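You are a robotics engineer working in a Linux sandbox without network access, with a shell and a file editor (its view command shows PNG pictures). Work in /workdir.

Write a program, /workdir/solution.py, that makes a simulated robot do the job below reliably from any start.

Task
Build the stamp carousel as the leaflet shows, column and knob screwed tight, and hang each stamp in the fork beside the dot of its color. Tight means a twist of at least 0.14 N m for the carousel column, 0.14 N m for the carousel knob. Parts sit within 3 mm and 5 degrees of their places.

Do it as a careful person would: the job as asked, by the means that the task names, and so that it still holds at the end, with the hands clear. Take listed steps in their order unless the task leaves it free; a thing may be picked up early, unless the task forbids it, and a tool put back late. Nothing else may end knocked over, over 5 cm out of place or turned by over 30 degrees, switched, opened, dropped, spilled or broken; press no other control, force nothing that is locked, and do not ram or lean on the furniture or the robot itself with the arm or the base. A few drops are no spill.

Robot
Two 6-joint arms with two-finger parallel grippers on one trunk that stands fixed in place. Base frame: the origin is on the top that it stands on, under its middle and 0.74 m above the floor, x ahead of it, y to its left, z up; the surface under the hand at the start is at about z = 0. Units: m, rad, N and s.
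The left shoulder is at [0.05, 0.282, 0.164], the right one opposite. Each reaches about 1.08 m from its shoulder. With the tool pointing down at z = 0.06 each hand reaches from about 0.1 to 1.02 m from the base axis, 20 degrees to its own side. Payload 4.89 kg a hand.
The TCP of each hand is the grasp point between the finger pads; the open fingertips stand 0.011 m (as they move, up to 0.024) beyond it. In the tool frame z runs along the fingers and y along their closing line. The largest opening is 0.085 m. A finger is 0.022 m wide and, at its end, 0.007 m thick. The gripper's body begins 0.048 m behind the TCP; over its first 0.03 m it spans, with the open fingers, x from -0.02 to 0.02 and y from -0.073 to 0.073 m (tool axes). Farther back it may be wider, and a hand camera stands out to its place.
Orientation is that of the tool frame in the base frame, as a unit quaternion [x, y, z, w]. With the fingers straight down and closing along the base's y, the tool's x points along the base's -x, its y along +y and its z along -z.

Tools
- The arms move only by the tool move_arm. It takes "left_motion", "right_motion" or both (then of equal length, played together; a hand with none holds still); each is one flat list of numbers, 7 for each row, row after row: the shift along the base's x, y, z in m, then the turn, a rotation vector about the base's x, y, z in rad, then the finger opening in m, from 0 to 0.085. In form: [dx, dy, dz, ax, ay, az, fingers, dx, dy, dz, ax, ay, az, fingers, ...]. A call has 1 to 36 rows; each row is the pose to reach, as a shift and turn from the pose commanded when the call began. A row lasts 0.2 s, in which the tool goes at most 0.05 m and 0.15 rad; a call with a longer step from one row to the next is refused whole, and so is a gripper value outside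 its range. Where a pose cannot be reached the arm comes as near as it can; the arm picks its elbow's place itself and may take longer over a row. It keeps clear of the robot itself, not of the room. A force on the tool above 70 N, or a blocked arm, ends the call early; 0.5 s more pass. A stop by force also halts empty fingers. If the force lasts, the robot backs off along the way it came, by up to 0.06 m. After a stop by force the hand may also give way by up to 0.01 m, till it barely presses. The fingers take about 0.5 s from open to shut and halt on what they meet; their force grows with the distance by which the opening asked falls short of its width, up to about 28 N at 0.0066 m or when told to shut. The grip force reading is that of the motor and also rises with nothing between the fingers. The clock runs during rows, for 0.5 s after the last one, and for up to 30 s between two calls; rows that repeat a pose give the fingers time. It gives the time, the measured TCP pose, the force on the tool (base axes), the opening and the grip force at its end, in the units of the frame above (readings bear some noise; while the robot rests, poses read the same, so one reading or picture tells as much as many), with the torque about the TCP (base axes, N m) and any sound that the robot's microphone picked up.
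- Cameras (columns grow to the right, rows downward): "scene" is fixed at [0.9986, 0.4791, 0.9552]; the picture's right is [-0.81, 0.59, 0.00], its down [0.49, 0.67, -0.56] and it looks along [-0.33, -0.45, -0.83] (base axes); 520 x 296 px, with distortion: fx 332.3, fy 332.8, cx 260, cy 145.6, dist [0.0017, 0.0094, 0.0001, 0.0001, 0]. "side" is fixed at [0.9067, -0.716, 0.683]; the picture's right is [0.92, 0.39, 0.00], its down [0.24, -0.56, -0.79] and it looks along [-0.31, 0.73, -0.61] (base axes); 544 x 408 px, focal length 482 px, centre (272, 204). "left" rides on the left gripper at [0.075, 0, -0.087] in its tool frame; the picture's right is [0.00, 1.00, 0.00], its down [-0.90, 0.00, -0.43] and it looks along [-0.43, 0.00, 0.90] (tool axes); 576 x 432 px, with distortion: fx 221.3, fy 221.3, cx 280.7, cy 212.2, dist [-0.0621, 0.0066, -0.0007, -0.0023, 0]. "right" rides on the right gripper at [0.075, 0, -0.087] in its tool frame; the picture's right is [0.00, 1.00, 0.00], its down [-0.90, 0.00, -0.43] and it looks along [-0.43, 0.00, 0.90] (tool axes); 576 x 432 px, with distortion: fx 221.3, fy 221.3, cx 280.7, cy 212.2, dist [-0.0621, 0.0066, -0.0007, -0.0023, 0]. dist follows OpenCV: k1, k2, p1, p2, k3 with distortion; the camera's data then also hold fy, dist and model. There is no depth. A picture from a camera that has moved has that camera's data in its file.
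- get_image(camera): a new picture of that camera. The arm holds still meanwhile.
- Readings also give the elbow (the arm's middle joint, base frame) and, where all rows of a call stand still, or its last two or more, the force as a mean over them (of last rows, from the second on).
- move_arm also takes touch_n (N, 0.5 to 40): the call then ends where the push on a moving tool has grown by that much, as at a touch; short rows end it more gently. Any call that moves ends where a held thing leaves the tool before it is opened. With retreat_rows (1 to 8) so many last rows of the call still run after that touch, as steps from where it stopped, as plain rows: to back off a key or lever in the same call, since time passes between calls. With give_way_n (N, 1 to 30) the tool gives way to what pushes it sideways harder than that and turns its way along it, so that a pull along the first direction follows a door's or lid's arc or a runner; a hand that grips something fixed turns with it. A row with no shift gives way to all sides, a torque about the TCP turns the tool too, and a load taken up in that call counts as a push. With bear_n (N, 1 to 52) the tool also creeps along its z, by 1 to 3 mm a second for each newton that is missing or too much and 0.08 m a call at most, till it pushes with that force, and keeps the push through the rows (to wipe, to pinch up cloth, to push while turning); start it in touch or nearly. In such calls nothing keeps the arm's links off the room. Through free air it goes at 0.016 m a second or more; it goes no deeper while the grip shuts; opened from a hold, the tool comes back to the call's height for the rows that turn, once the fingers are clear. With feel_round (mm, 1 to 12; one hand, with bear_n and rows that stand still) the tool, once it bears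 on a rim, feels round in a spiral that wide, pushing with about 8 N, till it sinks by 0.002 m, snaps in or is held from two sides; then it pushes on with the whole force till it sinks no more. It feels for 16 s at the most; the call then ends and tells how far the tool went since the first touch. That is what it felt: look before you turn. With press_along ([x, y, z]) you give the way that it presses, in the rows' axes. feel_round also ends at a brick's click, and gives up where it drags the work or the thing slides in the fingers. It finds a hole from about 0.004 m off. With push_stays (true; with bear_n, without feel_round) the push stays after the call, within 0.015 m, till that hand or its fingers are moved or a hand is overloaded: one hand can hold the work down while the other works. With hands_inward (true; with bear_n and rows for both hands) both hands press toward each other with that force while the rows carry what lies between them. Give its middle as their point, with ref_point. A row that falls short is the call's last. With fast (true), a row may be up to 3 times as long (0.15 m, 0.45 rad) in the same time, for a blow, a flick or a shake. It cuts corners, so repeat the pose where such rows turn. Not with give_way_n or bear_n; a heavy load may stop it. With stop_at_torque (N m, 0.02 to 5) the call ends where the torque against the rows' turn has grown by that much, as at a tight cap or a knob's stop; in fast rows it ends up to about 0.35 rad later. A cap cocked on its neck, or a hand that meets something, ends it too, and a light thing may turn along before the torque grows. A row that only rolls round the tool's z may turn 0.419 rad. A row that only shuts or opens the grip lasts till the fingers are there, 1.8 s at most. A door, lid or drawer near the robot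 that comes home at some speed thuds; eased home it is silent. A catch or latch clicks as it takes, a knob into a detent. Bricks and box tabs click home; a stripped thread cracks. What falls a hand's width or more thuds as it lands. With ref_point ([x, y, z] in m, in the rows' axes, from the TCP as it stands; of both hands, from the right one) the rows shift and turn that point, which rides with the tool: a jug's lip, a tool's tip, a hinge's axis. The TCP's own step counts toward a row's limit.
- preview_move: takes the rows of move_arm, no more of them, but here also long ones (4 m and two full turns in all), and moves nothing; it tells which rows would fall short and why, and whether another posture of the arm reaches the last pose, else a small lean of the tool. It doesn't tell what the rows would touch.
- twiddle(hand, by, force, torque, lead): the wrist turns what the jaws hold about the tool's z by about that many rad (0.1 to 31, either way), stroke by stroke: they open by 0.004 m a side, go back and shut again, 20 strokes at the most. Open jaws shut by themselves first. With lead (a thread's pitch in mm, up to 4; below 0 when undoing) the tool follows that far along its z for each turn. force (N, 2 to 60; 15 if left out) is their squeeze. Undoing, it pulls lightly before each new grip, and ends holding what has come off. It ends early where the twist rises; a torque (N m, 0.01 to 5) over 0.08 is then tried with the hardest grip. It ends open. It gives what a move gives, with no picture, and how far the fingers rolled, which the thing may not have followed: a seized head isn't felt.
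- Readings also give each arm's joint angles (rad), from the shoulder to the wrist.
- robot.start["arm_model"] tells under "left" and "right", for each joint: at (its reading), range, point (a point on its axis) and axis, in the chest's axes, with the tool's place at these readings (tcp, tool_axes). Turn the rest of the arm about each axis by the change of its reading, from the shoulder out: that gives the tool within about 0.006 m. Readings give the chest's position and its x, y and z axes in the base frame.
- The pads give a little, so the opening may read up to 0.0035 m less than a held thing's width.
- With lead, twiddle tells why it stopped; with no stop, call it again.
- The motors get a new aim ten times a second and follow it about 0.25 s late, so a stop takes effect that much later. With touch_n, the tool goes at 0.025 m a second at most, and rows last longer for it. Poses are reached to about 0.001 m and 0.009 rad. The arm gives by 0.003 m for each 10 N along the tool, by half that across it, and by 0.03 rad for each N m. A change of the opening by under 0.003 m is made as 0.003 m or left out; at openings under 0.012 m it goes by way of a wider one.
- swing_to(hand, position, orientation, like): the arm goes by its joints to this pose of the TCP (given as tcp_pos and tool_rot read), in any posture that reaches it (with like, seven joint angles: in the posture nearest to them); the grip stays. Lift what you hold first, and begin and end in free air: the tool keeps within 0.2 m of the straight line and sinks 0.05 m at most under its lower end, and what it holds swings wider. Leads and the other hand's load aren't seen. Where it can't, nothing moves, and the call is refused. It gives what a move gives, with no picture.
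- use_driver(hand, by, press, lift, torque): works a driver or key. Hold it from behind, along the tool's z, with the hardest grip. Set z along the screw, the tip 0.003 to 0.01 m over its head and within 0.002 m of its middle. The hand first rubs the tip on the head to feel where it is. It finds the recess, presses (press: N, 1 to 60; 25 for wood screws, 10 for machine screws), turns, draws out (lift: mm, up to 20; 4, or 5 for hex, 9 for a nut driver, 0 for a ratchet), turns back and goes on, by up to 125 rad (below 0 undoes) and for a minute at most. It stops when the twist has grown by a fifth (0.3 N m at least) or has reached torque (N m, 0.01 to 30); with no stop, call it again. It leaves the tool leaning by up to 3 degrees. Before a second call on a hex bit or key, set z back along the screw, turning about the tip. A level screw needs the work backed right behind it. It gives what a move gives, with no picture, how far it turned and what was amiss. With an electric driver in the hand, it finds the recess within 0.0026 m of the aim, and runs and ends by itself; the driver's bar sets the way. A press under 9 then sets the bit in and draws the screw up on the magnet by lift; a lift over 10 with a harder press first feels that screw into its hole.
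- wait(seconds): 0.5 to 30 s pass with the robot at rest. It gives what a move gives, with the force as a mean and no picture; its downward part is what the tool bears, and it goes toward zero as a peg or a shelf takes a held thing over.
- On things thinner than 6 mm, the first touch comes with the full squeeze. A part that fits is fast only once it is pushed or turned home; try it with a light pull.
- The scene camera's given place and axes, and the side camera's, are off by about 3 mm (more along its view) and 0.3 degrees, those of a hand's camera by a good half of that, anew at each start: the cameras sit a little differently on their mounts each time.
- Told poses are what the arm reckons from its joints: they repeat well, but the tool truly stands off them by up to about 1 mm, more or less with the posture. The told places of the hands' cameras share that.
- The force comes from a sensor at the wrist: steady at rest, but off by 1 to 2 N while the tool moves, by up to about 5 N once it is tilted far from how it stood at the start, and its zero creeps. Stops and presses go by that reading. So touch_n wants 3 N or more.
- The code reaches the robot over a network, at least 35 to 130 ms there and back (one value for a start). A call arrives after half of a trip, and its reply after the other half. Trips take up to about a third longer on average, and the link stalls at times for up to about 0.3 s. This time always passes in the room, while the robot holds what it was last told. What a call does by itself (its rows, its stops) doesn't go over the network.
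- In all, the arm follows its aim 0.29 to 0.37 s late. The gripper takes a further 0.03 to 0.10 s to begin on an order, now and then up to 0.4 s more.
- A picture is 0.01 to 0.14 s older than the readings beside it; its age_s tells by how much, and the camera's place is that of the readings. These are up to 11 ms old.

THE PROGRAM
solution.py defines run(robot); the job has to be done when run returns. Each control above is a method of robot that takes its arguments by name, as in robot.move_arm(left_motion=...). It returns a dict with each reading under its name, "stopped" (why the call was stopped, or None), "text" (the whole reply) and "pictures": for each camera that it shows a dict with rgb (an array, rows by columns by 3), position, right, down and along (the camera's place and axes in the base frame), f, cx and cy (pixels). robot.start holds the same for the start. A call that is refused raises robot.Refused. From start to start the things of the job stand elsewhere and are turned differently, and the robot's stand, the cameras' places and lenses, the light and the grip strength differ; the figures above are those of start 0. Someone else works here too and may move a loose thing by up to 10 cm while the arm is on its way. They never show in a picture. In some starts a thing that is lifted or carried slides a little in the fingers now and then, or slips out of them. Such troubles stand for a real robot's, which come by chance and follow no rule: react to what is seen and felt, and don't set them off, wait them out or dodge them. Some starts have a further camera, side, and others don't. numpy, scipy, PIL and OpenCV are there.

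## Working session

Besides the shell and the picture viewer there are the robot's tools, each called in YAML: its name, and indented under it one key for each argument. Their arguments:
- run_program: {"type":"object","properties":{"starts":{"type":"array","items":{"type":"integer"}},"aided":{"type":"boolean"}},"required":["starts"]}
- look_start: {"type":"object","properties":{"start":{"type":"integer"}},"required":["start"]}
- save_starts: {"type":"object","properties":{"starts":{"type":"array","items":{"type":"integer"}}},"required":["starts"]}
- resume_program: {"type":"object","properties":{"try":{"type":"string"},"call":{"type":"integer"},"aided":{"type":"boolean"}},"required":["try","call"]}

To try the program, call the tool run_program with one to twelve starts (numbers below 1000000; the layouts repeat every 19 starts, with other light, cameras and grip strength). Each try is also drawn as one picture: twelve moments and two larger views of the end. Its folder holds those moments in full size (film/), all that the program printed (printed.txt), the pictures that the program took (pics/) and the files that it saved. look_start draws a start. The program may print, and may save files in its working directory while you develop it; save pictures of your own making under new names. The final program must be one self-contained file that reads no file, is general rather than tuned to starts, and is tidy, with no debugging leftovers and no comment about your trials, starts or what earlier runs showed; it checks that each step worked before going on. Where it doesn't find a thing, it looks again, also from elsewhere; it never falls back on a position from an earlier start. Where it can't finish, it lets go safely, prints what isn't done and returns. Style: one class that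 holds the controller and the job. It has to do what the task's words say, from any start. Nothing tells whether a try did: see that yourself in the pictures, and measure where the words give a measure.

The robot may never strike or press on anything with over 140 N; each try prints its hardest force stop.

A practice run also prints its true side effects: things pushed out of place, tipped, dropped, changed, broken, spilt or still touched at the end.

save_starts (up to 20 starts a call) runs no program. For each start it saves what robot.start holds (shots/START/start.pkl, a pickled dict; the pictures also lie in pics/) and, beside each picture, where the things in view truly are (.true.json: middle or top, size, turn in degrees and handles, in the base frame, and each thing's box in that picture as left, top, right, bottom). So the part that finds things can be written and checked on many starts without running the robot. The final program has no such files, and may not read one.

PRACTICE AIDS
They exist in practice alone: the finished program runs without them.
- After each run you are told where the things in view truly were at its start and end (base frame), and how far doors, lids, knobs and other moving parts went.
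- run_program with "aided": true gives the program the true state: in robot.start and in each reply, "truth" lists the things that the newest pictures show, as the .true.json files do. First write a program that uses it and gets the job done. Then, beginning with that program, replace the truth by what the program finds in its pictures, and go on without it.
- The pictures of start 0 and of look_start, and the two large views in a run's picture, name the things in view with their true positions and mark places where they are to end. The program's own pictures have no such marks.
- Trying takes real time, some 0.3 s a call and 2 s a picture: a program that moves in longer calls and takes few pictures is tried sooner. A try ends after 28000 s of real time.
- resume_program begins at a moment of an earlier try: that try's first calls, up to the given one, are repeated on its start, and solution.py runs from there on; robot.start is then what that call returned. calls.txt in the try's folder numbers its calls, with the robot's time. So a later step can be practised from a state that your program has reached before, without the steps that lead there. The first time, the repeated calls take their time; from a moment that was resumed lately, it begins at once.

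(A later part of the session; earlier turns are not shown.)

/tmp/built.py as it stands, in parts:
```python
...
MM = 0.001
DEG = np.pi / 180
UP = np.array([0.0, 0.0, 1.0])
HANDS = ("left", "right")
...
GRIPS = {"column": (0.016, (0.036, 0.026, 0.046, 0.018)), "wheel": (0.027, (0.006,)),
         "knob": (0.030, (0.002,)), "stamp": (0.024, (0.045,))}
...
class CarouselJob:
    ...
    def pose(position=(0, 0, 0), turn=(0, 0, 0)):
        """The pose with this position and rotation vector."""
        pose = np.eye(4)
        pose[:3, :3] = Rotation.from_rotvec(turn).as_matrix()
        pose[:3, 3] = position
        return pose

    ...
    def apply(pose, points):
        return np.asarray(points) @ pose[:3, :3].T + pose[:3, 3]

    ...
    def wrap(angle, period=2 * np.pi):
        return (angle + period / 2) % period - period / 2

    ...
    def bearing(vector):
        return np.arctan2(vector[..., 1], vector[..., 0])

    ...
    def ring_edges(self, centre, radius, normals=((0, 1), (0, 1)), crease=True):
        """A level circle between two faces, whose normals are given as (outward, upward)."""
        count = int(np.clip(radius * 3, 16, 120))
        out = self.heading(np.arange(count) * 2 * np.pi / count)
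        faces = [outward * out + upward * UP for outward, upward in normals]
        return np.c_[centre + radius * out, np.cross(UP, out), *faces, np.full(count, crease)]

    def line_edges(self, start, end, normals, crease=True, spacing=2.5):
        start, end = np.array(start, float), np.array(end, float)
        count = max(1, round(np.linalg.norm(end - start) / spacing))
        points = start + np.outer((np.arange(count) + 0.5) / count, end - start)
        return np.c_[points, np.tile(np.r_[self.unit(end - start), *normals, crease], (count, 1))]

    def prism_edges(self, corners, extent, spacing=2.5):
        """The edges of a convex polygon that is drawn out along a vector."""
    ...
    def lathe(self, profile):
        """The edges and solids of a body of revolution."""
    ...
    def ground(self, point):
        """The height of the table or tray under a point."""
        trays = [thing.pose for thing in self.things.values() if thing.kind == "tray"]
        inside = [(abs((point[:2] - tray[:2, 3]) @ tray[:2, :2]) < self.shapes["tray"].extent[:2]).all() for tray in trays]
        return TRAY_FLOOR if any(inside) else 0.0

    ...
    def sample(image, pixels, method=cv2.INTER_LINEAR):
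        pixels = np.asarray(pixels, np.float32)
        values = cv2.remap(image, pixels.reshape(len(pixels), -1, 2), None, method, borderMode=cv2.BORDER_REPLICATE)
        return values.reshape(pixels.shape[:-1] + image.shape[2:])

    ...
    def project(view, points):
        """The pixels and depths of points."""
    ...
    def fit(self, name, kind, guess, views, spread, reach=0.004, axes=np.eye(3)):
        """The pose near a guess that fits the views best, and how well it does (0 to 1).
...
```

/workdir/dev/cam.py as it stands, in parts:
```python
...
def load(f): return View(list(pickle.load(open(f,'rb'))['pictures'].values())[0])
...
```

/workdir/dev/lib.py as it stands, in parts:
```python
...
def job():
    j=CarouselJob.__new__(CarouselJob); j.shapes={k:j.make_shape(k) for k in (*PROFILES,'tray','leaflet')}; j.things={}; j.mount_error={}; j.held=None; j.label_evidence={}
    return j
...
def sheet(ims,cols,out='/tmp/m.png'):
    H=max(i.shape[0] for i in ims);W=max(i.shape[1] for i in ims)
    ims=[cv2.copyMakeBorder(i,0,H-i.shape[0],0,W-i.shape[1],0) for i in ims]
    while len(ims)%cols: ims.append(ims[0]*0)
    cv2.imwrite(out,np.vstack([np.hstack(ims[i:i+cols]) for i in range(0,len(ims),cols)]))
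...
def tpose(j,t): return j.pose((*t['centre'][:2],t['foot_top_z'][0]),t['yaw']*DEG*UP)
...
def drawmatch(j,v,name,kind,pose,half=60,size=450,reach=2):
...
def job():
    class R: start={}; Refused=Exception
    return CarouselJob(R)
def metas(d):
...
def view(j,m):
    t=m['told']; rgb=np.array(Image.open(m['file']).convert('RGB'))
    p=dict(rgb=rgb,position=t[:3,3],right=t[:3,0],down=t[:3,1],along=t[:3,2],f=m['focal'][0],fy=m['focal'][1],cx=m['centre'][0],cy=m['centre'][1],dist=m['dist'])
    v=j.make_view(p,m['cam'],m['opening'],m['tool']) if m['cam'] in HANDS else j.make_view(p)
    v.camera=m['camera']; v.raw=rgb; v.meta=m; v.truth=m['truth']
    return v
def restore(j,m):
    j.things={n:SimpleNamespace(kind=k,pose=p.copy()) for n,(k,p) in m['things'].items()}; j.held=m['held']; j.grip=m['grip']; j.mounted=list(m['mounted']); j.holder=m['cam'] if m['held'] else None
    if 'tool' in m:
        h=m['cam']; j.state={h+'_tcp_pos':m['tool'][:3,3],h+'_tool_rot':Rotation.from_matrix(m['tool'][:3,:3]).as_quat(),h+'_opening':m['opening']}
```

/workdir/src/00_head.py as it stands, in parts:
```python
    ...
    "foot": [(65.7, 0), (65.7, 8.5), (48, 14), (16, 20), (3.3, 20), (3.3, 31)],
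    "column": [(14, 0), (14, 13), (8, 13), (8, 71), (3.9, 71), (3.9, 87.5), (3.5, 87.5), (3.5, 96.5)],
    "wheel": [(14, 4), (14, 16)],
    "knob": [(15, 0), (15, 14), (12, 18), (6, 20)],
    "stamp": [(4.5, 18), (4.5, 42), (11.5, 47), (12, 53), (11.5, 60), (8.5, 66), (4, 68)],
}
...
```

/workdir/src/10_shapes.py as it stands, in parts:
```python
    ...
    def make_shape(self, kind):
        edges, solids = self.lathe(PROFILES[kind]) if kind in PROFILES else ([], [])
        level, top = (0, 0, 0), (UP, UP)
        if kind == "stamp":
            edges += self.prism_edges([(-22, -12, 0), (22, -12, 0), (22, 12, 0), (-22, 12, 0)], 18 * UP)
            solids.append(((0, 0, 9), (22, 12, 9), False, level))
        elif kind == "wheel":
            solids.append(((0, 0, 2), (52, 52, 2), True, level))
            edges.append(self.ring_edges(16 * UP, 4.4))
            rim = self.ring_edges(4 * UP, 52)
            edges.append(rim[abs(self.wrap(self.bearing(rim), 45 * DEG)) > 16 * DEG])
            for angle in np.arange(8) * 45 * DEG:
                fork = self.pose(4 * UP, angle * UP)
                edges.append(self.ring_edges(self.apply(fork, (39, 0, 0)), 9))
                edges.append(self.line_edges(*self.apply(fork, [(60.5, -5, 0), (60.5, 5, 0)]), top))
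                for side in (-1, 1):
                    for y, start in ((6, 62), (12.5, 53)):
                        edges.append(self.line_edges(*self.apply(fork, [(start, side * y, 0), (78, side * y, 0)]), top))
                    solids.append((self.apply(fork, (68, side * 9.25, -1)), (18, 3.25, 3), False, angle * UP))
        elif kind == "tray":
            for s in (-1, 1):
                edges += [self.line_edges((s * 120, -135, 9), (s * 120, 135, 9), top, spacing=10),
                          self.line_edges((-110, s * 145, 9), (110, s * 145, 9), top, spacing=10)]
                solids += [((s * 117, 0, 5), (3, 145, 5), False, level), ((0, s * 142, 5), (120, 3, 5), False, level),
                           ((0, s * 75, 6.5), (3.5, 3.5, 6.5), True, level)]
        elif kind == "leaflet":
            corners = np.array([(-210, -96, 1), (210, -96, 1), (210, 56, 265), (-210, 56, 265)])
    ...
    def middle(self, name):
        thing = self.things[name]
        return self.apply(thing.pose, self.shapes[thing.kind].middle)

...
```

View /tmp/m.png

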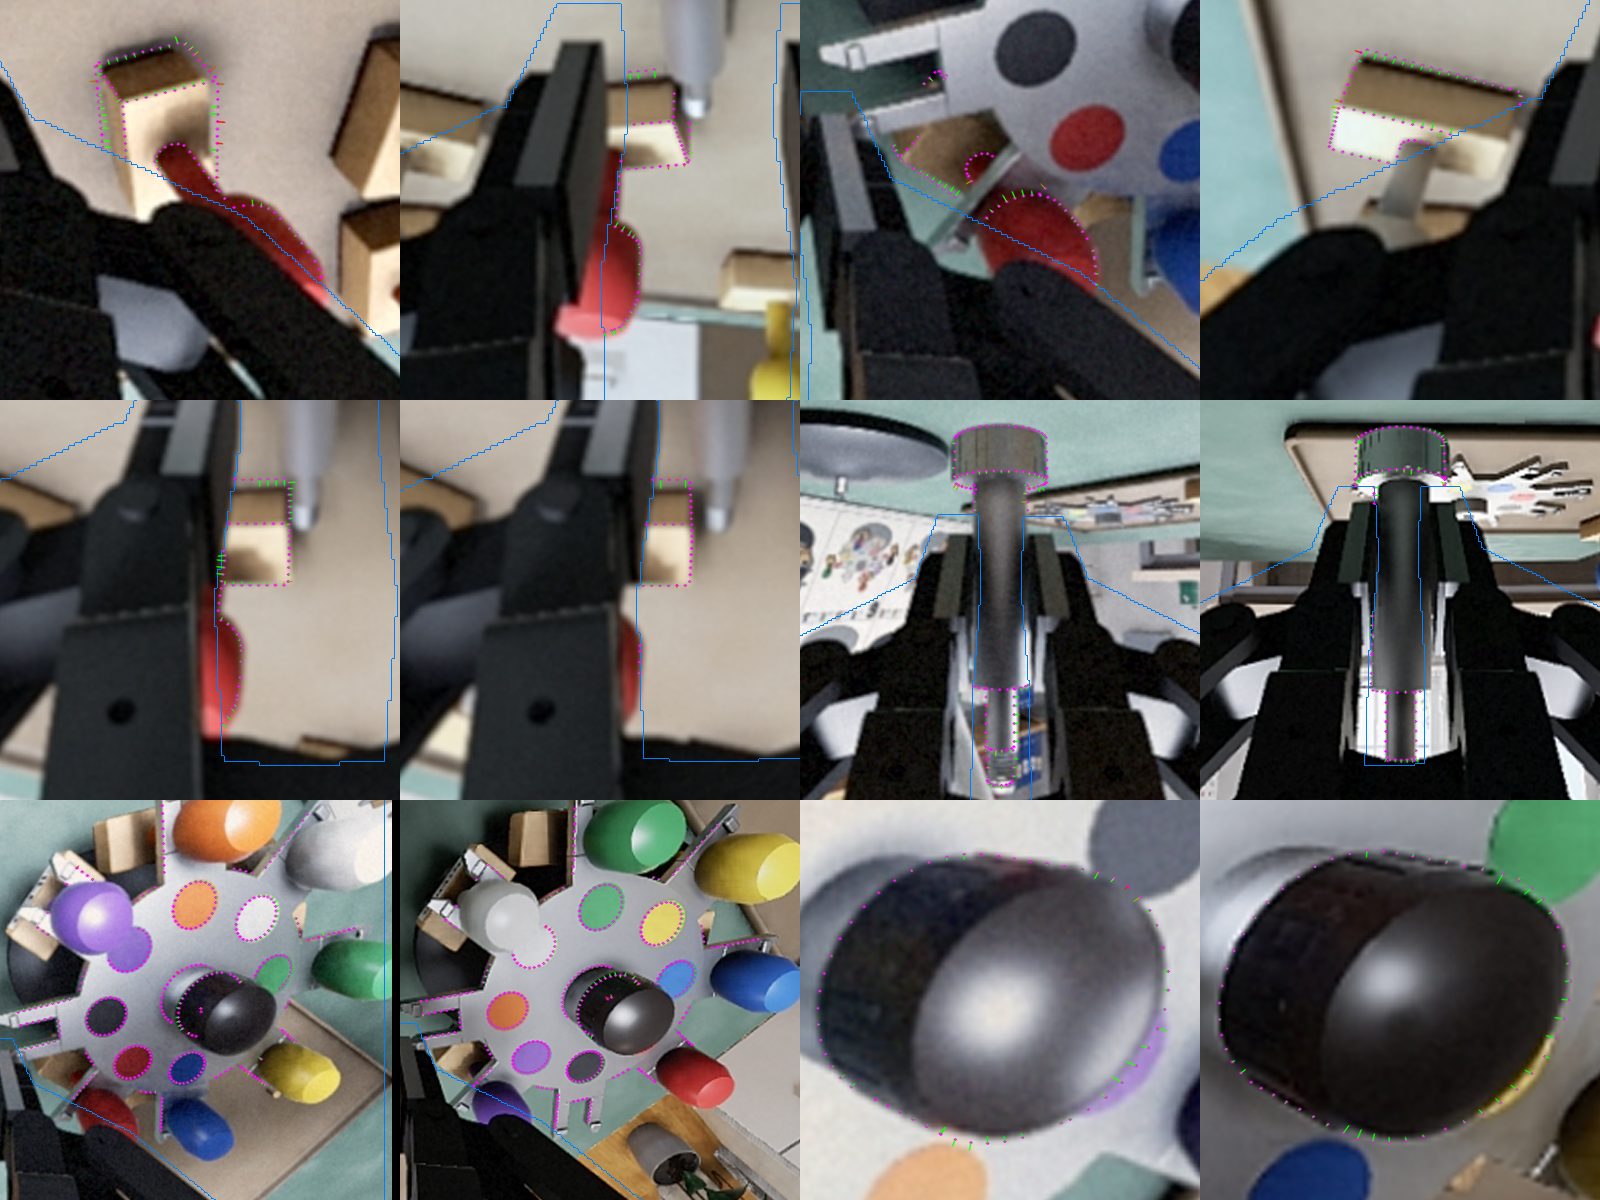

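```bash
cd /workdir/dev; cat > t23.py <<'EOF'
from lib import *
import built
j=job()
RUNS=('015_start0','015_start48','015_start44','015_start21','015_start4','015_start50')
def groups(kinds):
    G=[]
    for d in RUNS:
        M=metas(d)
        for i,m in enumerate(M):
            tag=m['tag']
            if m['cam'] not in HANDS: continue
            if 'locate' in tag and i and M[i-1]['tag']==tag and m['call']-M[i-1]['call']<=3 and M[i-1]['cam']==m['cam']: ms=[M[i-1],m]
            elif 'take' in tag or m['held']: ms=[m]
            else: continue
            for n,t in m['truth'].items():
                if n in m['things'] and m['things'][n][0] in kinds and np.linalg.norm(t['centre']-m['camera'][:3,3])<.26 and (np.array(t['centre'])-m['camera'][:3,3])@m['camera'][:3,2]>.1:
                    if n in m['mounted'] and n!='wheel': continue
                    if np.linalg.norm(j.apply(m['things'][n][1],j.shapes[m['things'][n][0]].middle)-t['centre'])<.006: G.append((n,t,ms))
    return G
kind=sys.argv[1]; G=groups((kind,)); rng=np.random.default_rng(0); G=[G[i] for i in rng.permutation(len(G))[:70]]
VV={}
def V(m):
    if m['file'] not in VV: VV[m['file']]=view(j,m)
    return VV[m['file']]
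def shape(p):
    if kind=='stamp':
        z0,hx,hy,zt,rn,z1,r2,z2,r3,z3,r4,z4,r5,z5=p
        e,s=j.lathe([(rn,zt),(rn,z1),(r2,z2),(r3,z3),(r4,z4),(r5,z5),(4,68)])
        e+=j.prism_edges([(-hx,-hy,z0),(hx,-hy,z0),(hx,hy,z0),(-hx,hy,z0)],(zt-z0)*UP); s.append(((0,0,(zt+z0)/2),(hx,hy,(zt-z0)/2),False,(0,0,0)))
    elif kind=='column':
        r0,z0,r1,z1,r2,z2,r3,z3=p; e,s=j.lathe([(r0,0),(r0,z0),(r1,z0),(r1,z1),(r2,z1),(r2,z2),(r3,z2),(r3,z3)])
    elif kind=='knob':
        r0,z0,r1,z1,r2,z2=p; e,s=j.lathe([(r0,0),(r0,z0),(r1,z1),(r2,z2)])
    elif kind=='wheel':
        zt,zd,rd,dd,rr,root,y0,y1,hr,hz=p; top=(UP,UP)
        e,s=j.lathe([(hr,zt),(hr,hz)]); s.append(((0,0,2),(52,52,2),True,(0,0,0))); e.append(j.ring_edges(hz*UP,4.4)); rim=j.ring_edges(zt*UP,rr); e.append(rim[abs(j.wrap(j.bearing(rim),45*DEG))>16*DEG])
        for a in np.arange(8)*45*DEG:
            f=j.pose(zt*UP,a*UP); e.append(j.ring_edges(j.apply(f,(dd,0,zd)),rd)); e.append(j.line_edges(*j.apply(f,[(root,-5,0),(root,5,0)]),top))
            for sd in(-1,1):
                for y,st in((y0,62),(y1,53)): e.append(j.line_edges(*j.apply(f,[(st,sd*y,0),(78,sd*y,0)]),top))
    e=np.vstack(e); S=j.shapes[kind]; S.points=e[:,:3]*MM; S.tangents=e[:,3:6]; S.normals=e[:,6:12].reshape(-1,2,3); S.creases=e[:,12]>0
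    c,h,r,t=(np.array(x,float) for x in zip(*s)); S.centres=c*MM; S.halves=h*MM; S.rounded=r>0; S.turns=Rotation.from_rotvec(t).as_matrix()
def ev(p,full=False):
    shape(p); sc=[]; dz=[]
    for n,t,ms in G:
        restore(j,ms[-1]); P=j.things[n].pose.copy(); up=t['tilt']<10
        if up: P=j.pose((*P[:2,3],t['foot_top_z'][0]+ZB),j.bearing(P[:3,0])*UP) 
        P2,s=j.fit(n,kind,P,[V(m) for m in ms],(.003,.003,.002 if full or not up else .0001,.01,.01,.05),.003); sc.append(s); dz.append((P2[2,3]-P[2,3])*1000)
    return (np.mean(sc),np.mean(dz),np.std(dz)) if full else np.mean(sc)
ZB=0
p=np.array({'stamp':[3,22,12,18,4.5,42,11,49,12,55,11.3,61,8.5,66],'column':[14,13,8,71,3.9,87.5,3.5,96.5],'knob':[15,14,12,18,6,20],'wheel':[4,0,9,39,52,60.5,6,12.5,14,16]}[kind],float)
print(len(G),'start',ev(p,True),flush=True); best=ev(p)
for step in (1,.5,.25):
  for rep in range(2 if step==1 else 1):
    for i in range(len(p)):
        for sg in (1,-1):
            ok=False
            while True:
                q=p.copy(); q[i]+=sg*step; s=ev(q)
                if s>best+.0007: p,best,ok=q,s,True
                else: break
            if ok: break
  print(kind,step,round(best,3),p.tolist(),flush=True)
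print(ev(p,True))
EOF
(timeout 560 python t23.py stamp > /tmp/o1.txt 2>&1 &) ; (timeout 180 python t23.py column; timeout 100 python t23.py knob; timeout 280 python t23.py wheel) > /tmp/o2.txt 2>&1; sleep 5; cat /tmp/o1.txt /tmp/o2.txt
```

```text
70 start (np.float64(0.6562066880180781), np.float64(-0.3208491130443507), np.float64(1.0844877751345763))
stamp 1 0.74 [3.0, 22.0, 11.0, 18.0, 4.5, 35.0, 12.0, 48.0, 12.0, 55.0, 11.3, 61.0, 9.5, 66.0]
stamp 0.5 0.749 [3.0, 21.5, 11.0, 18.0, 4.0, 35.0, 11.5, 47.5, 12.0, 55.0, 11.3, 61.5, 9.5, 66.0]
stamp 0.25 0.749 [3.0, 21.5, 11.0, 18.0, 4.0, 35.0, 11.5, 47.5, 12.0, 55.0, 11.3, 61.5, 9.5, 66.0]
(np.float64(0.7590039809495157), np.float64(-0.1403959950528235), np.float64(1.0588036403511465))
31 start (np.float64(0.6034995560455084), np.float64(0.07241832054053483), np.float64(1.2598438288412637))
column 1 0.619 [14.0, 14.0, 8.0, 71.0, 3.9, 87.5, 3.5, 96.5]
column 0.5 0.628 [14.0, 14.0, 7.5, 70.5, 3.9, 87.5, 3.5, 96.5]
column 0.25 0.63 [14.0, 14.25, 7.5, 70.5, 3.9, 87.5, 3.5, 96.5]
(np.float64(0.6341488231863717), np.float64(0.4291232768956103), np.float64(1.4278172833053033))
21 start (np.float64(0.8121113737392959), np.float64(-0.992474856631109), np.float64(1.2319847453650101))
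knob 1 0.816 [15.0, 12.0, 11.0, 18.0, 6.0, 20.0]
knob 0.5 0.818 [15.0, 12.5, 11.0, 17.5, 6.0, 20.0]
knob 0.25 0.831 [14.75, 12.75, 11.5, 17.5, 6.0, 20.0]
(np.float64(0.8494871146048879), np.float64(0.6184753366508412), np.float64(0.8659323112456332))
63 start (np.float64(0.780736052144579), np.float64(1.1081975783597882), np.float64(1.431885881327559))
wheel 1 0.778 [5.0, 0.0, 9.0, 39.0, 51.0, 60.5, 6.0, 12.5, 14.0, 16.0]
wheel 0.5 0.792 [5.5, 0.5, 9.0, 39.0, 51.0, 60.5, 5.5, 12.5, 13.5, 16.0]
wheel 0.25 0.797 [5.5, 0.5, 9.0, 38.75, 51.25, 60.25, 5.5, 12.5, 13.5, 16.0]
(np.float64(0.825654893199255), np.float64(0.224571149449435), np.float64(1.4125953157814013))
```

```bash
cd /workdir; grep -h feel_round runs/015_start{4,21,48}/log.txt | cut -c1-480 | head -8; grep -h twiddle runs/015_start48/log.txt | cut -c100-480 | tail -2;  sed -e 's/joints allow a turn.*//' runs/015_start44/log.txt | cut -c1-170 | grep -v register | tail -32
```

```text
[124 373]     move_arm r {'bear_n': 8, 'feel_round': 4} z=0.1226 F [-0.2  0.7  0.9] Mz 0.03 | right joints allow a turn about the tool's z of: [2.967, -2.967] the right tool went since the first touch: [-0.0001, -0.0009, -0.0163] stopped in row 2 (right hand): it sank and bears again, or is held from two sides; the commanded pose is now the measured one
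[129 385]     move_arm r {'bear_n': 8, 'feel_round': 4} z=0.1387 F [0.7 0.3 0.5] Mz 0.02 | right joints allow a turn about the tool's z of: [2.967, -3.142] the right tool went since the first touch: [-0.0003, -0.0017, -0.0098] stopped in row 2 (right hand): it sank and bears again, or is held from two sides; the commanded pose is now the measured one
[134 395]     move_arm r {'bear_n': 8, 'feel_round': 4} z=0.1221 F [0.2 0.7 0.1] Mz 0.02 | right joints allow a turn about the tool's z of: [2.967, -3.142] the right tool went since the first touch: [-0.0005, -0.0013, -0.0253] stopped in row 2 (right hand): it sank and bears again, or is held from two sides; the commanded pose is now the measured one
[85 186]     move_arm l {'bear_n': 8, 'feel_round': 4} z=0.0872 F [-2.  -0.1  1. ] Mz 0.0 | left joints allow a turn about the tool's z of: [0.698, -5.411] the left tool went since the first touch: [-0.003, 0.0007, -0.0001] stopped in row 2 (left hand): it sank and bears again, or is held from two sides; the commanded pose is now the measured one
[125 382]     move_arm r {'bear_n': 8, 'feel_round': 4} z=0.1231 F [ 0.2  2.  -1.5] Mz 0.0 | right joints allow a turn about the tool's z of: [0.349, -5.585] the right tool went since the first touch: [-0.001, -0.0016, -0.0003] stopped in row 2 (right hand): it sank and bears again, or is held from two sides; the commanded pose is now the measured one
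[130 395]     move_arm r {'bear_n': 8, 'feel_round': 4} z=0.1227 F [-0.4  0.2  1.2] Mz 0.01 | right joints allow a turn about the tool's z of: [0.349, -5.585] the right tool went since the first touch: [-0.0008, -0.0013, -0.0165] stopped in row 2 (right hand): it sank and bears again, or is held from two sides; the commanded pose is now the measured one
[135 409]     move_arm r {'bear_n': 8, 'feel_round': 4} z=0.1228 F [-0.7 -0.1  1.2] Mz 0.02 | right joints allow a turn about the tool's z of: [0.349, -5.585] the right tool went since the first touch: [-0.0007, -0.0011, -0.0165] stopped in row 2 (right hand): it sank and bears again, or is held from two sides; the commanded pose is now the measured one
[204 566]     move_arm l {'bear_n': 8, 'feel_round': 4} z=0.1391 F [-0.6  2.9  1. ] Mz -0.04 | left joints allow a turn about the tool's z of: [1.571, -4.363] the left tool went since the first touch: [0.0003, -0.0015, -0.0025] stopped in row 2 (left hand): it sank and bears again, or is held from two sides; the commanded pose is now the measured one
29 F [ 0.3  0.2 -0.2] Mz -0.01 | fingers rolled: 15.708 strokes: 6
26 F [-0.2  0.7  0.2] Mz -0.01 | fingers rolled: 4.433 strokes: 4 stopped: the twist at the wrist rose to the torque asked for
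[92 208]   track column True 2 0.43 [0.43 0.26] mv1.8 column d=(0.4,2.6,-0.6) tilt94.6/95
[92 208]   track foot True 2 0.85  mv0.2 foot d=(-0.5,-0.5,z0.8) tilt0.0/0
[98 221]   track knob True 2 0.59 [0.58 0.37] mv0.3 knob d=(0.4,0.4,z0.7) tilt0.0/0
[98 221]   track column True 2 0.47  mv3.1 column d=(-1.4,2.3,1.9) tilt95.9/95
[98 221] take left column [27.  0.] room 0.0101
[103 232]     move_arm l {'touch_n': 5} z=0.0459 F [ 0.4  0.2 -0.6] Mz 0.04 | left 
[103 232] SETBACK RuntimeError('the fingers met something on their way to the column')
[103 232] recover
[105 237] STEP mount_column
[111 249]   track column True 2 0.46 [0.42 0.29] mv2.6 column d=(-1.4,5.6,1.4) tilt92.8/95
[111 249]   track foot True 2 0.84  mv1.2 foot d=(-0.5,-0.4,z0.8) tilt0.0/0
[117 261]   track column True 2 0.45 [0.43 0.24] mv2.7 column d=(-2.0,3.0,1.8) tilt95.3/95
[117 261] take left column [26.  0.] room 0.0096
[124 277] SETBACK RuntimeError('the fingers missed the column')
[124 277] recover
[126 282] STEP mount_column
[132 294]   track column True 2 0.40 [0.43 0.3 ] mv1.5 column d=(-1.1,4.1,1.9) tilt93.9/95
[132 294]   track foot True 2 0.85  mv1.0 foot d=(-0.8,-0.5,z0.9) tilt0.0/0
[138 306]   track knob True 2 0.59 [0.59 0.45] mv0.6 knob d=(0.6,0.3,z0.8) tilt0.1/0
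[138 306]   track column True 2 0.46 [0.45 0.23] mv1.4 column d=(-1.1,2.8,2.2) tilt94.7/95
[138 306] take left column [23.  0.] room 0.0084
[145 322] SETBACK RuntimeError('the fingers missed the column')
[145 322] recover
[147 327] STEP mount_column
[153 339]   track red True 2 0.53  mv4.8 red d=(0.4,0.1,z1.1) yaw-0.9 tilt2.2/0
[153 339]   track column True 2 0.44 [0.45 0.34] mv4.2 column d=(1.4,5.1,1.5) tilt92.6/95
[153 339]   track foot True 2 0.85  mv1.1 foot d=(-0.5,-0.6,z1.0) tilt0.0/0
[159 359]   track white True 2 0.65  mv3.1 white d=(0.6,1.7,z2.5) yaw0.3 tilt1.6/0
[159 359]   track column True 2 0.61  mv3.3 column d=(-0.1,2.1,1.9) tilt94.7/95
[159 359] take right column [ 17. -20.] room 0.0082
[166 374] SETBACK RuntimeError('the fingers missed the column')
[169 384] END cpu 31
```

```bash
cd /workdir; python - <<'EOF'
import re
p='src/00_head.py'; s=open(p).read()
s=s.replace('''"column": [(14, 0), (14, 13), (8, 13), (8, 71), (3.9, 71), (3.9, 87.5), (3.5, 87.5), (3.5, 96.5)],
    "wheel": [(14, 4), (14, 16)],
    "knob": [(15, 0), (15, 14), (12, 18), (6, 20)],
    "stamp": [(4.5, 18), (4.5, 42), (11.5, 47), (12, 53), (11.5, 60), (8.5, 66), (4, 68)],''','''"column": [(14, 0), (14, 14), (7.7, 14), (7.7, 70.5), (3.9, 70.5), (3.9, 87.5), (3.5, 87.5), (3.5, 96.5)],
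    "wheel": [(13.6, 5.7), (13.6, 16)],
    "knob": [(14.8, 0), (14.8, 12.8), (11.5, 17.5), (6, 20)],
    "stamp": [(4.2, 18), (4.2, 35.5), (11.5, 47.5), (12, 55), (11.3, 61.5), (9.5, 66), (4, 68)],''')
open(p,'w').write(s)
p='src/10_shapes.py'; s=open(p).read()
s=s.replace('''self.prism_edges([(-22, -12, 0), (22, -12, 0), (22, 12, 0), (-22, 12, 0)], 18 * UP)
            solids.append(((0, 0, 9), (22, 12, 9), False, level))''','''self.prism_edges([(-21.6, -11.2, 3), (21.6, -11.2, 3), (21.6, 11.2, 3), (-21.6, 11.2, 3)], 15 * UP)
            solids.append(((0, 0, 10.5), (21.6, 11.2, 7.5), False, level))''')
s=s.replace('''solids.append(((0, 0, 2), (52, 52, 2), True, level))''','''solids.append(((0, 0, 2.85), (51.3, 51.3, 2.85), True, level))''')
s=s.replace("rim = self.ring_edges(4 * UP, 52)","rim = self.ring_edges(5.7 * UP, 51.3)").replace("fork = self.pose(4 * UP, angle * UP)","fork = self.pose(5.7 * UP, angle * UP)")
s=s.replace("(39, 0, 0)), 9)","(38.8, 0, 0)), 9)").replace("((6, 62), (12.5, 53))","((5.6, 62), (12.5, 53))").replace("(68, side * 9.25, -1)), (18, 3.25, 3)","(68, side * 9.1, -2.8)), (18, 3.4, 2.8)")
open(p,'w').write(s)
EOF
cd dev; cat > t24.py <<'EOF'
from lib import *
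j=job(); ims=[]
M=metas('015_start44')
for m in M:
    if 90<m['call']<125 and 'column' in m['truth'] and ('take' in m['tag'] or m['call'] in (95,96,97,98,114,115,116,117)):
        restore(j,m); v=view(j,m); print(m['call'],m['truth']['column'],j.middle('column').round(4))
        ims.append(drawmatch(j,v,'column','column',j.things['column'].pose,half=90 if 'take' in m['tag'] else 65,size=520))
sheet(ims,3)
EOF
python t24.py
```

```text
95 {'name': 'carousel column', 'centre': [0.487, 0.294, 0.014], 'size': [0.028, 0.028, 0.096], 'yaw': 105.0, 'tilt': 95, 'foot_top_z': [-0.008, 0.036]} [0.4874 0.2966 0.0134]
98 {'name': 'carousel column', 'centre': [0.487, 0.294, 0.014], 'size': [0.028, 0.028, 0.096], 'yaw': 105.0, 'tilt': 95, 'foot_top_z': [-0.008, 0.036]} [0.4874 0.2966 0.0134]
102 {'name': 'carousel column', 'centre': [0.487, 0.294, 0.014], 'size': [0.028, 0.028, 0.096], 'yaw': 105.0, 'tilt': 95, 'foot_top_z': [-0.008, 0.036]} [0.4856 0.2963 0.0159]
114 {'name': 'carousel column', 'centre': [0.488, 0.293, 0.014], 'size': [0.028, 0.028, 0.096], 'yaw': 104.0, 'tilt': 95, 'foot_top_z': [-0.009, 0.036]} [0.4866 0.2986 0.0154]
117 {'name': 'carousel column', 'centre': [0.488, 0.293, 0.014], 'size': [0.028, 0.028, 0.096], 'yaw': 104.0, 'tilt': 95, 'foot_top_z': [-0.009, 0.036]} [0.4866 0.2986 0.0154]
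121 {'name': 'carousel column', 'centre': [0.488, 0.293, 0.014], 'size': [0.028, 0.028, 0.096], 'yaw': 104.0, 'tilt': 95, 'foot_top_z': [-0.009, 0.036]} [0.486  0.296  0.0158]
```

View /tmp/m.png

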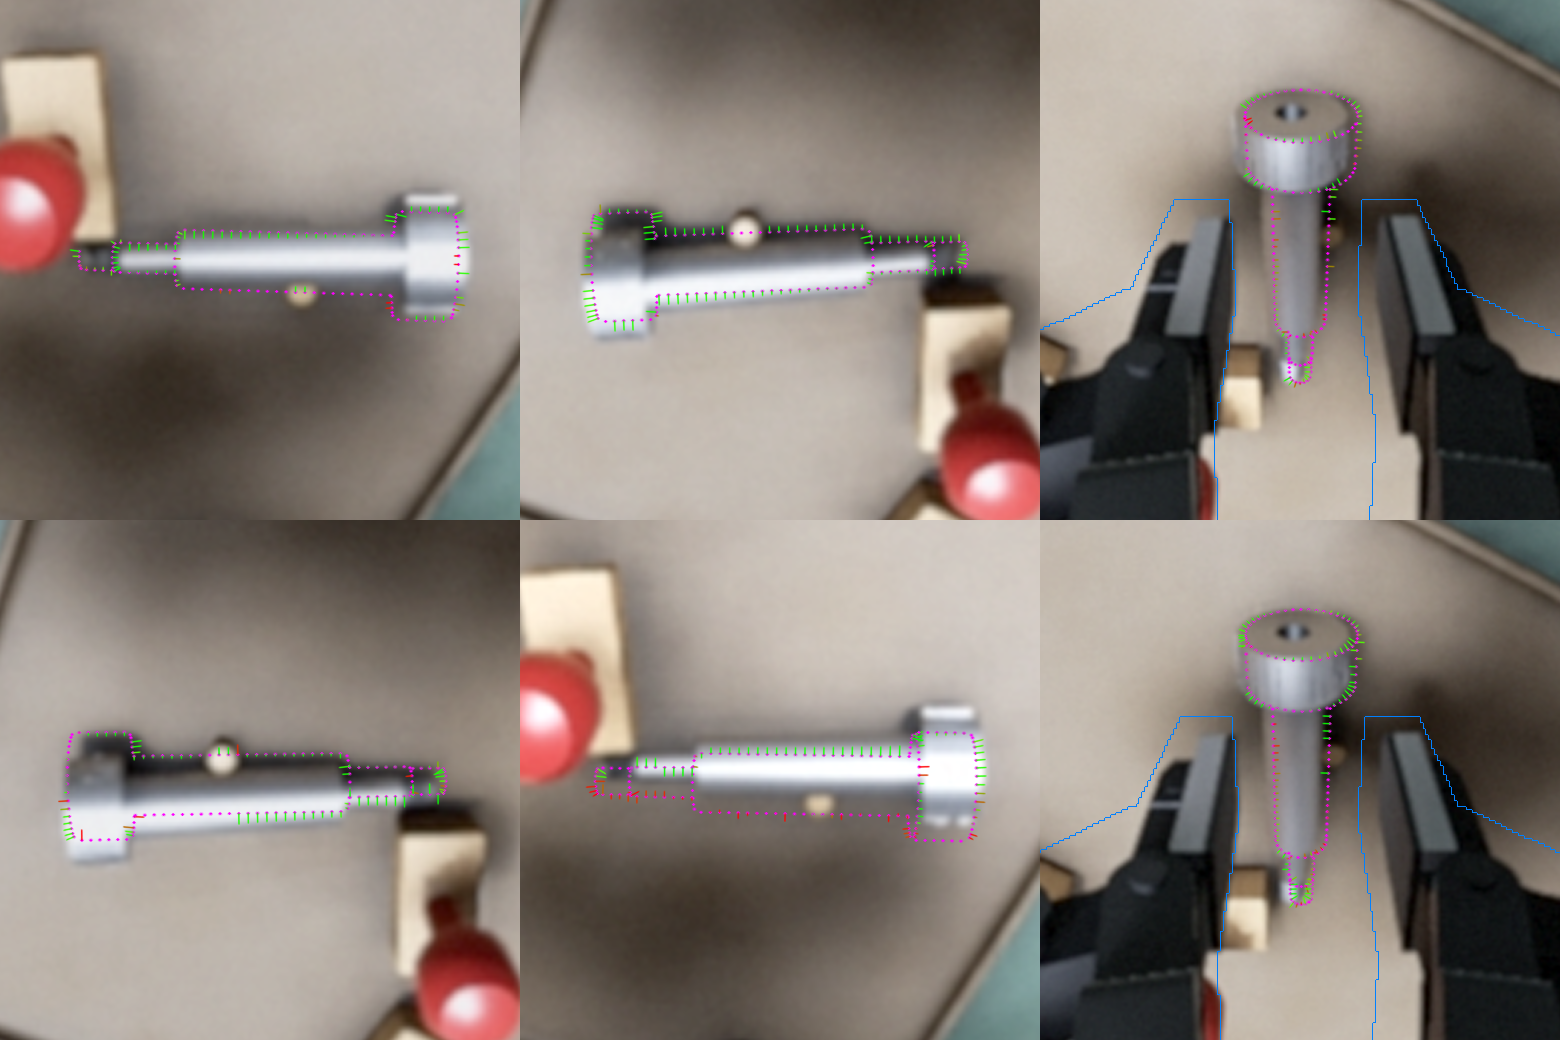

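```bash
cd /workdir/dev; cat > t25.py <<'EOF'
from lib import *
j=job(); ims=[]
for d in ('015_start44','015_start0','015_start48','015_start50','015_start21','015_start4'):
    M=metas(d); K=pickle.load(open(f'../runs/{d}/things.pkl','rb')); T=M[-1]['known']
    for n in ('first tray','second tray'):
        if n not in K: print(d,n,'missing'); continue
        P=K[n][1]; tn=min(('stamp tray','wheel tray'),key=lambda x:np.linalg.norm(T[x]['centre'][:2]-P[:2,3])); t=T[tn]
        print(d,n,tn,((P[:2,3]-t['centre'][:2])*1000).round(1),round(j.wrap(j.bearing(P[:3,0])/DEG-t['yaw'],180),1),t['size'])
    t=T['stamp tray']; P=tpose(j,t)
    best=min([m for m in M if 'find_parts' in m['tag']],key=lambda m:np.linalg.norm(m['camera'][:2,3]-t['centre'][:2]))
    v=view(j,best); ax=np.linspace(-.17,.17,500); g=j.apply(P,np.dstack([*np.meshgrid(ax,ax),np.full((500,500),.013)]))
    im=j.sample(v.raw[:,:,::-1].copy(),j.project(v,g)[0]).copy()
    for n in ('first tray','second tray'):
        if n in K:
            for s in (-1,1):
                q=(j.apply(K[n][1],(0,s*.075,.013))-P[:3,3])@P[:3,:3]; cv2.circle(im,tuple(((q[:2]+.17)/.34*500).astype(int)),9,(0,0,255),1)
    ims.append(im)
sheet(ims,3)
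EOF
python t25.py
```

```text
015_start44 first tray wheel tray [-0.2 -1.2] -0.1 [0.24, 0.29, 0.011]
015_start44 second tray stamp tray [1.9 1.6] -0.1 [0.24, 0.29, 0.013]
015_start0 first tray wheel tray [-0.4 -1.3] 0.6 [0.24, 0.29, 0.011]
015_start0 second tray stamp tray [-2.   1.1] -0.2 [0.24, 0.29, 0.013]
015_start48 first tray stamp tray [ 0.9 -1.5] 0.2 [0.24, 0.29, 0.013]
015_start48 second tray wheel tray [ 0.2 -1.2] 0.2 [0.24, 0.29, 0.011]
015_start50 first tray stamp tray [-0.9 -1.2] -0.1 [0.24, 0.29, 0.013]
015_start50 second tray wheel tray [ 0.  -1.7] -0.2 [0.24, 0.29, 0.011]
015_start21 first tray stamp tray [-2.3 -2.2] -0.3 [0.24, 0.29, 0.013]
015_start21 second tray wheel tray [0.  3.6] -0.5 [0.24, 0.29, 0.011]
015_start4 first tray wheel tray [-1.4  1.3] -0.3 [0.24, 0.29, 0.011]
015_start4 second tray stamp tray [-0.4 -2.4] -0.3 [0.24, 0.29, 0.013]
```

View /tmp/m.png

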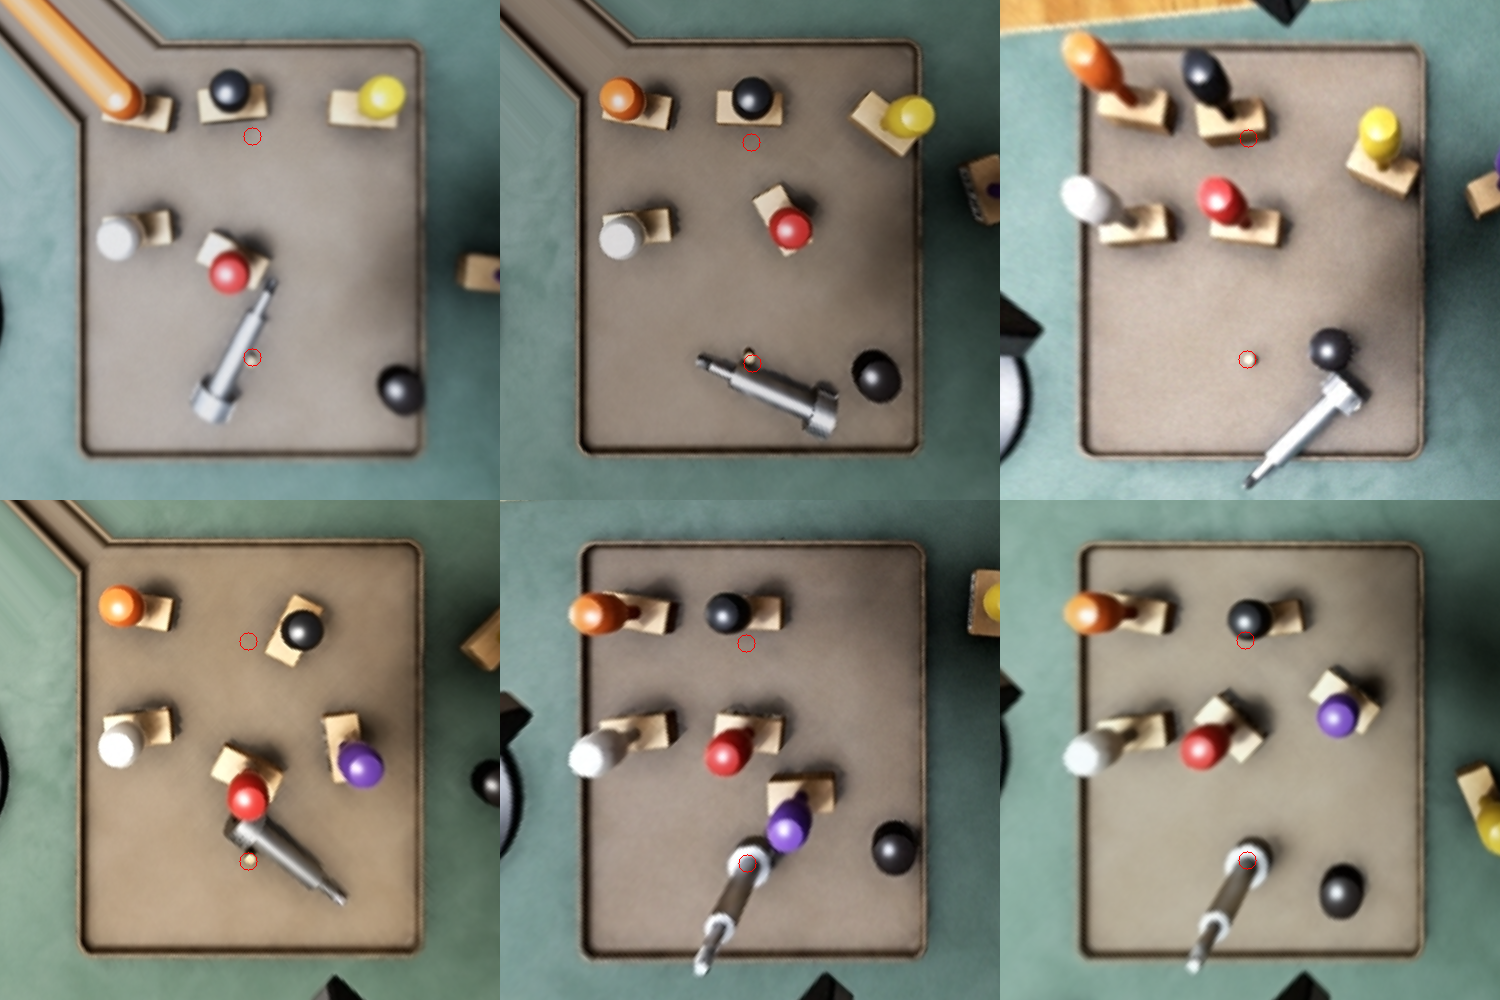

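```bash
cd /workdir/dev; cat > t26.py <<'EOF'
from lib import *
j=job(); R=[]
TIGHT=(.01,.01,2e-5,2e-4,2e-4,.2)
for d in ('015_start0','015_start48','015_start21','015_start4'):
    M=metas(d)
    for i,m in enumerate(M):
        n=m['held']
        if n and M[i-1]['held']!=n and M[i-1]['truth'].get(n,{'tilt':99})['tilt']<10:
            pre=M[i-1]; restore(j,pre); kind=j.things[n].kind; P0=j.things[n].pose; P=j.pose((*P0[:2,3],j.ground(P0[:3,3])),j.bearing(P0[:3,0])*UP)
            pair=[view(j,x) for x in M[i-3:i-1]]; vp=view(j,pre)
            grasp=P0@np.linalg.inv(m['grip'])
            est=[j.fit(n,kind,P,V,TIGHT) for V in (pair,pair+[vp],[vp])]
            restore(j,m); v=view(j,m); G=np.linalg.inv(grasp)@est[0][0]; G[1,3]=0; T=m['tool']
            Q,s=j.fit(n,kind,T@G,[v],(.01,.01,2e-5,2e-4,2e-4,.2),.004,T[:3,:3]); ref=np.linalg.inv(T)@Q
            Q2,s2=j.fit(n,kind,Q,[v],(.01,.01,2e-5,.01,.01,.2),.003,T[:3,:3]); ref2=np.linalg.inv(T)@Q2
            h=GRIPS[kind][1][0]+.008; t=m['truth'][n]
            xs=[j.apply(np.linalg.inv(grasp)@e,h*UP)*1000 for e,_ in est]; yaw=lambda p:j.wrap(j.bearing(p[:3,0])/DEG-t['yaw'],180)
            yaw0=lambda p:j.wrap(j.bearing(p[:3,0])/DEG-pre['known'][n]['yaw'],180)
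            tx=((t['centre']-T[:3,3])@T[:3,:3]*1000)[0]
            print(d[9:],m['cam'][0],n[:3],'x: pair %.1f all %.1f pre %.1f | hand %.1f %.1f true %.1f'%(*[x[0] for x in xs],j.apply(ref,h*UP)[0]*1000,j.apply(ref2,h*UP)[0]*1000,tx),' y: %.1f %.1f %.1f | %.1f'%(*[x[1] for x in xs],j.apply(ref2,h*UP)[1]*1000),' s %.2f %.2f | %.2f %.2f'%(est[0][1],est[2][1],s,s2),' yaw %.1f %.1f %.1f | %.1f %.1f'%(*[yaw0(e) for e,_ in est],yaw(Q),yaw(Q2)) if kind=='stamp' else '','tilt %.1f/%d'%(np.degrees(np.arccos(Q2[2,2])),t['tilt']))
EOF
python t26.py
```

```text
0 r col x: pair -0.2 all -0.2 pre -0.1 | hand 0.2 0.2 true -1.8  y: -0.0 0.0 0.0 | -1.7  s 0.59 0.61 | 0.71 0.74  tilt 0.1/0
0 r whe x: pair 0.1 all 0.2 pre 0.3 | hand -0.0 0.0 true -2.3  y: -0.0 -0.1 -0.1 | -1.1  s 0.84 0.87 | 0.80 0.80  tilt 0.5/0
0 l kno x: pair 0.1 all 0.0 pre -0.0 | hand -0.6 -0.6 true -1.4  y: -0.0 -0.0 -0.1 | -1.2  s 0.91 0.94 | 0.73 0.73  tilt 0.3/0
0 l red x: pair 0.2 all 0.3 pre 0.4 | hand -0.4 -0.1 true 0.7  y: 0.0 0.0 -0.0 | -1.7  s 0.82 0.78 | 0.80 0.84  yaw 0.6 0.6 0.7 | 1.0 0.6 tilt 0.6/2
0 l yel x: pair -0.1 all -0.1 pre -0.2 | hand 0.9 1.3 true 0.1  y: 0.0 -0.1 -0.4 | -0.7  s 0.80 0.83 | 0.77 0.82  yaw 0.2 0.1 0.1 | -1.1 -1.1 tilt 0.6/1
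0 l whi x: pair 0.3 all 0.5 pre 0.6 | hand 2.4 2.9 true 0.8  y: 0.0 0.0 0.1 | 0.9  s 0.73 0.76 | 0.75 0.79  yaw -0.1 -0.2 -0.4 | -1.2 -1.2 tilt 0.2/1
0 l pur x: pair 0.0 all -0.0 pre -0.1 | hand -0.5 0.1 true 0.5  y: -0.0 -0.0 -0.1 | 0.5  s 0.86 0.87 | 0.67 0.71  yaw 0.3 0.3 0.3 | 1.1 1.1 tilt 0.8/1
0 r blu x: pair 0.2 all 0.2 pre 0.2 | hand 3.0 4.2 true 1.8  y: 0.1 0.1 0.2 | -1.7  s 0.78 0.75 | 0.64 0.68  yaw 0.6 1.1 2.0 | 3.0 3.4 tilt 0.9/1
0 r gre x: pair 0.0 all 0.0 pre 0.0 | hand -3.6 -3.3 true -1.9  y: -0.2 -0.0 0.1 | 0.7  s 0.76 0.71 | 0.63 0.67  yaw 0.8 0.3 -0.5 | -4.0 -1.2 tilt 0.8/0
0 l ora x: pair 0.3 all 0.3 pre 0.2 | hand -1.7 -1.5 true -1.3  y: -0.0 -0.1 -0.2 | 0.5  s 0.85 0.81 | 0.70 0.71  yaw 0.2 -0.4 -0.7 | -3.1 -3.1 tilt 1.7/3
0 l bla x: pair 0.7 all 0.7 pre 0.8 | hand -0.2 0.1 true -0.3  y: -0.0 -0.1 -0.1 | -1.2  s 0.80 0.75 | 0.80 0.82  yaw 0.2 -0.4 -1.1 | -0.5 -0.4 tilt 1.3/2
48 l col x: pair 0.0 all 0.3 pre 0.5 | hand 1.3 1.3 true -0.0  y: -0.0 -0.2 -0.3 | 0.7  s 0.68 0.74 | 0.72 0.72  tilt 0.4/0
48 r whe x: pair -0.4 all -0.1 pre 0.5 | hand 0.8 0.8 true 0.9  y: -0.0 0.0 0.2 | 0.6  s 0.80 0.79 | 0.80 0.80  tilt 0.3/0
48 l kno x: pair -0.0 all 0.1 pre 0.3 | hand -0.8 -0.8 true 0.1  y: 0.0 0.2 0.3 | -0.4  s 0.88 0.85 | 0.91 0.91  tilt 0.4/2
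48 l red x: pair -0.0 all 0.1 pre 0.2 | hand 0.3 0.7 true -0.4  y: 0.2 0.1 -0.1 | 1.2  s 0.74 0.75 | 0.78 0.81  yaw 0.8 0.4 0.0 | -0.4 -0.6 tilt 1.0/2
48 l yel x: pair -0.6 all -0.5 pre -0.4 | hand -0.7 -0.2 true -0.3  y: 0.1 0.1 0.3 | 0.3  s 0.74 0.77 | 0.71 0.77  yaw -0.6 -0.3 -0.1 | -0.5 -0.4 tilt 1.0/1
48 l whi x: pair -0.4 all -0.4 pre -0.3 | hand -1.2 -0.5 true -1.1  y: 0.1 0.2 0.5 | -0.3  s 0.69 0.73 | 0.62 0.72  yaw 0.3 0.3 0.4 | -1.5 -1.1 tilt 0.6/1
48 l pur x: pair -0.0 all -0.0 pre 0.0 | hand 0.5 1.1 true -0.2  y: 0.1 0.1 0.0 | -0.6  s 0.75 0.71 | 0.66 0.72  yaw -1.7 -1.5 -0.7 | -0.2 -0.3 tilt 0.2/1
48 r blu x: pair -0.3 all -0.1 pre 0.2 | hand 1.3 1.9 true 1.1  y: -0.1 -0.0 -0.0 | -0.8  s 0.79 0.66 | 0.66 0.73  yaw 0.4 -0.1 -0.6 | -2.8 -1.7 tilt 1.1/0
48 l gre x: pair -0.5 all -0.4 pre -0.2 | hand 0.8 1.4 true 1.4  y: -0.2 -0.2 -0.3 | -0.6  s 0.77 0.71 | 0.62 0.65  yaw 0.1 0.0 0.1 | -5.2 -4.2 tilt 0.6/1
48 l ora x: pair -0.6 all -0.5 pre -0.4 | hand -1.4 -1.0 true -0.5  y: 0.3 0.3 0.3 | 0.3  s 0.79 0.72 | 0.63 0.65  yaw 0.2 0.6 0.9 | -0.7 -0.9 tilt 0.9/1
48 l bla x: pair -0.0 all 0.1 pre 0.1 | hand 0.6 1.5 true 0.3  y: -0.3 -0.3 -0.7 | 1.3  s 0.72 0.66 | 0.72 0.83  yaw 0.0 -0.4 -3.3 | -1.9 -0.9 tilt 1.0/1
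21 l col x: pair 0.0 all 0.0 pre -0.1 | hand -0.8 -0.7 true -0.6  y: -0.1 0.1 0.3 | -1.0  s 0.73 0.74 | 0.68 0.68  tilt 0.1/0
21 r whe x: pair 0.3 all 0.1 pre -0.1 | hand -0.6 -0.6 true -2.3  y: 0.0 0.3 0.5 | 1.4  s 0.78 0.86 | 0.84 0.84  tilt 0.3/0
4 l col x: pair 0.1 all 0.3 pre 0.6 | hand 0.3 0.4 true 1.6  y: -0.0 0.1 0.1 | 0.8  s 0.70 0.68 | 0.71 0.71  tilt 0.5/0
4 r whe x: pair 0.0 all -0.2 pre -0.3 | hand 0.7 0.7 true 1.5  y: 0.0 -0.2 -0.3 | 1.0  s 0.73 0.84 | 0.78 0.79  tilt 0.8/1
```

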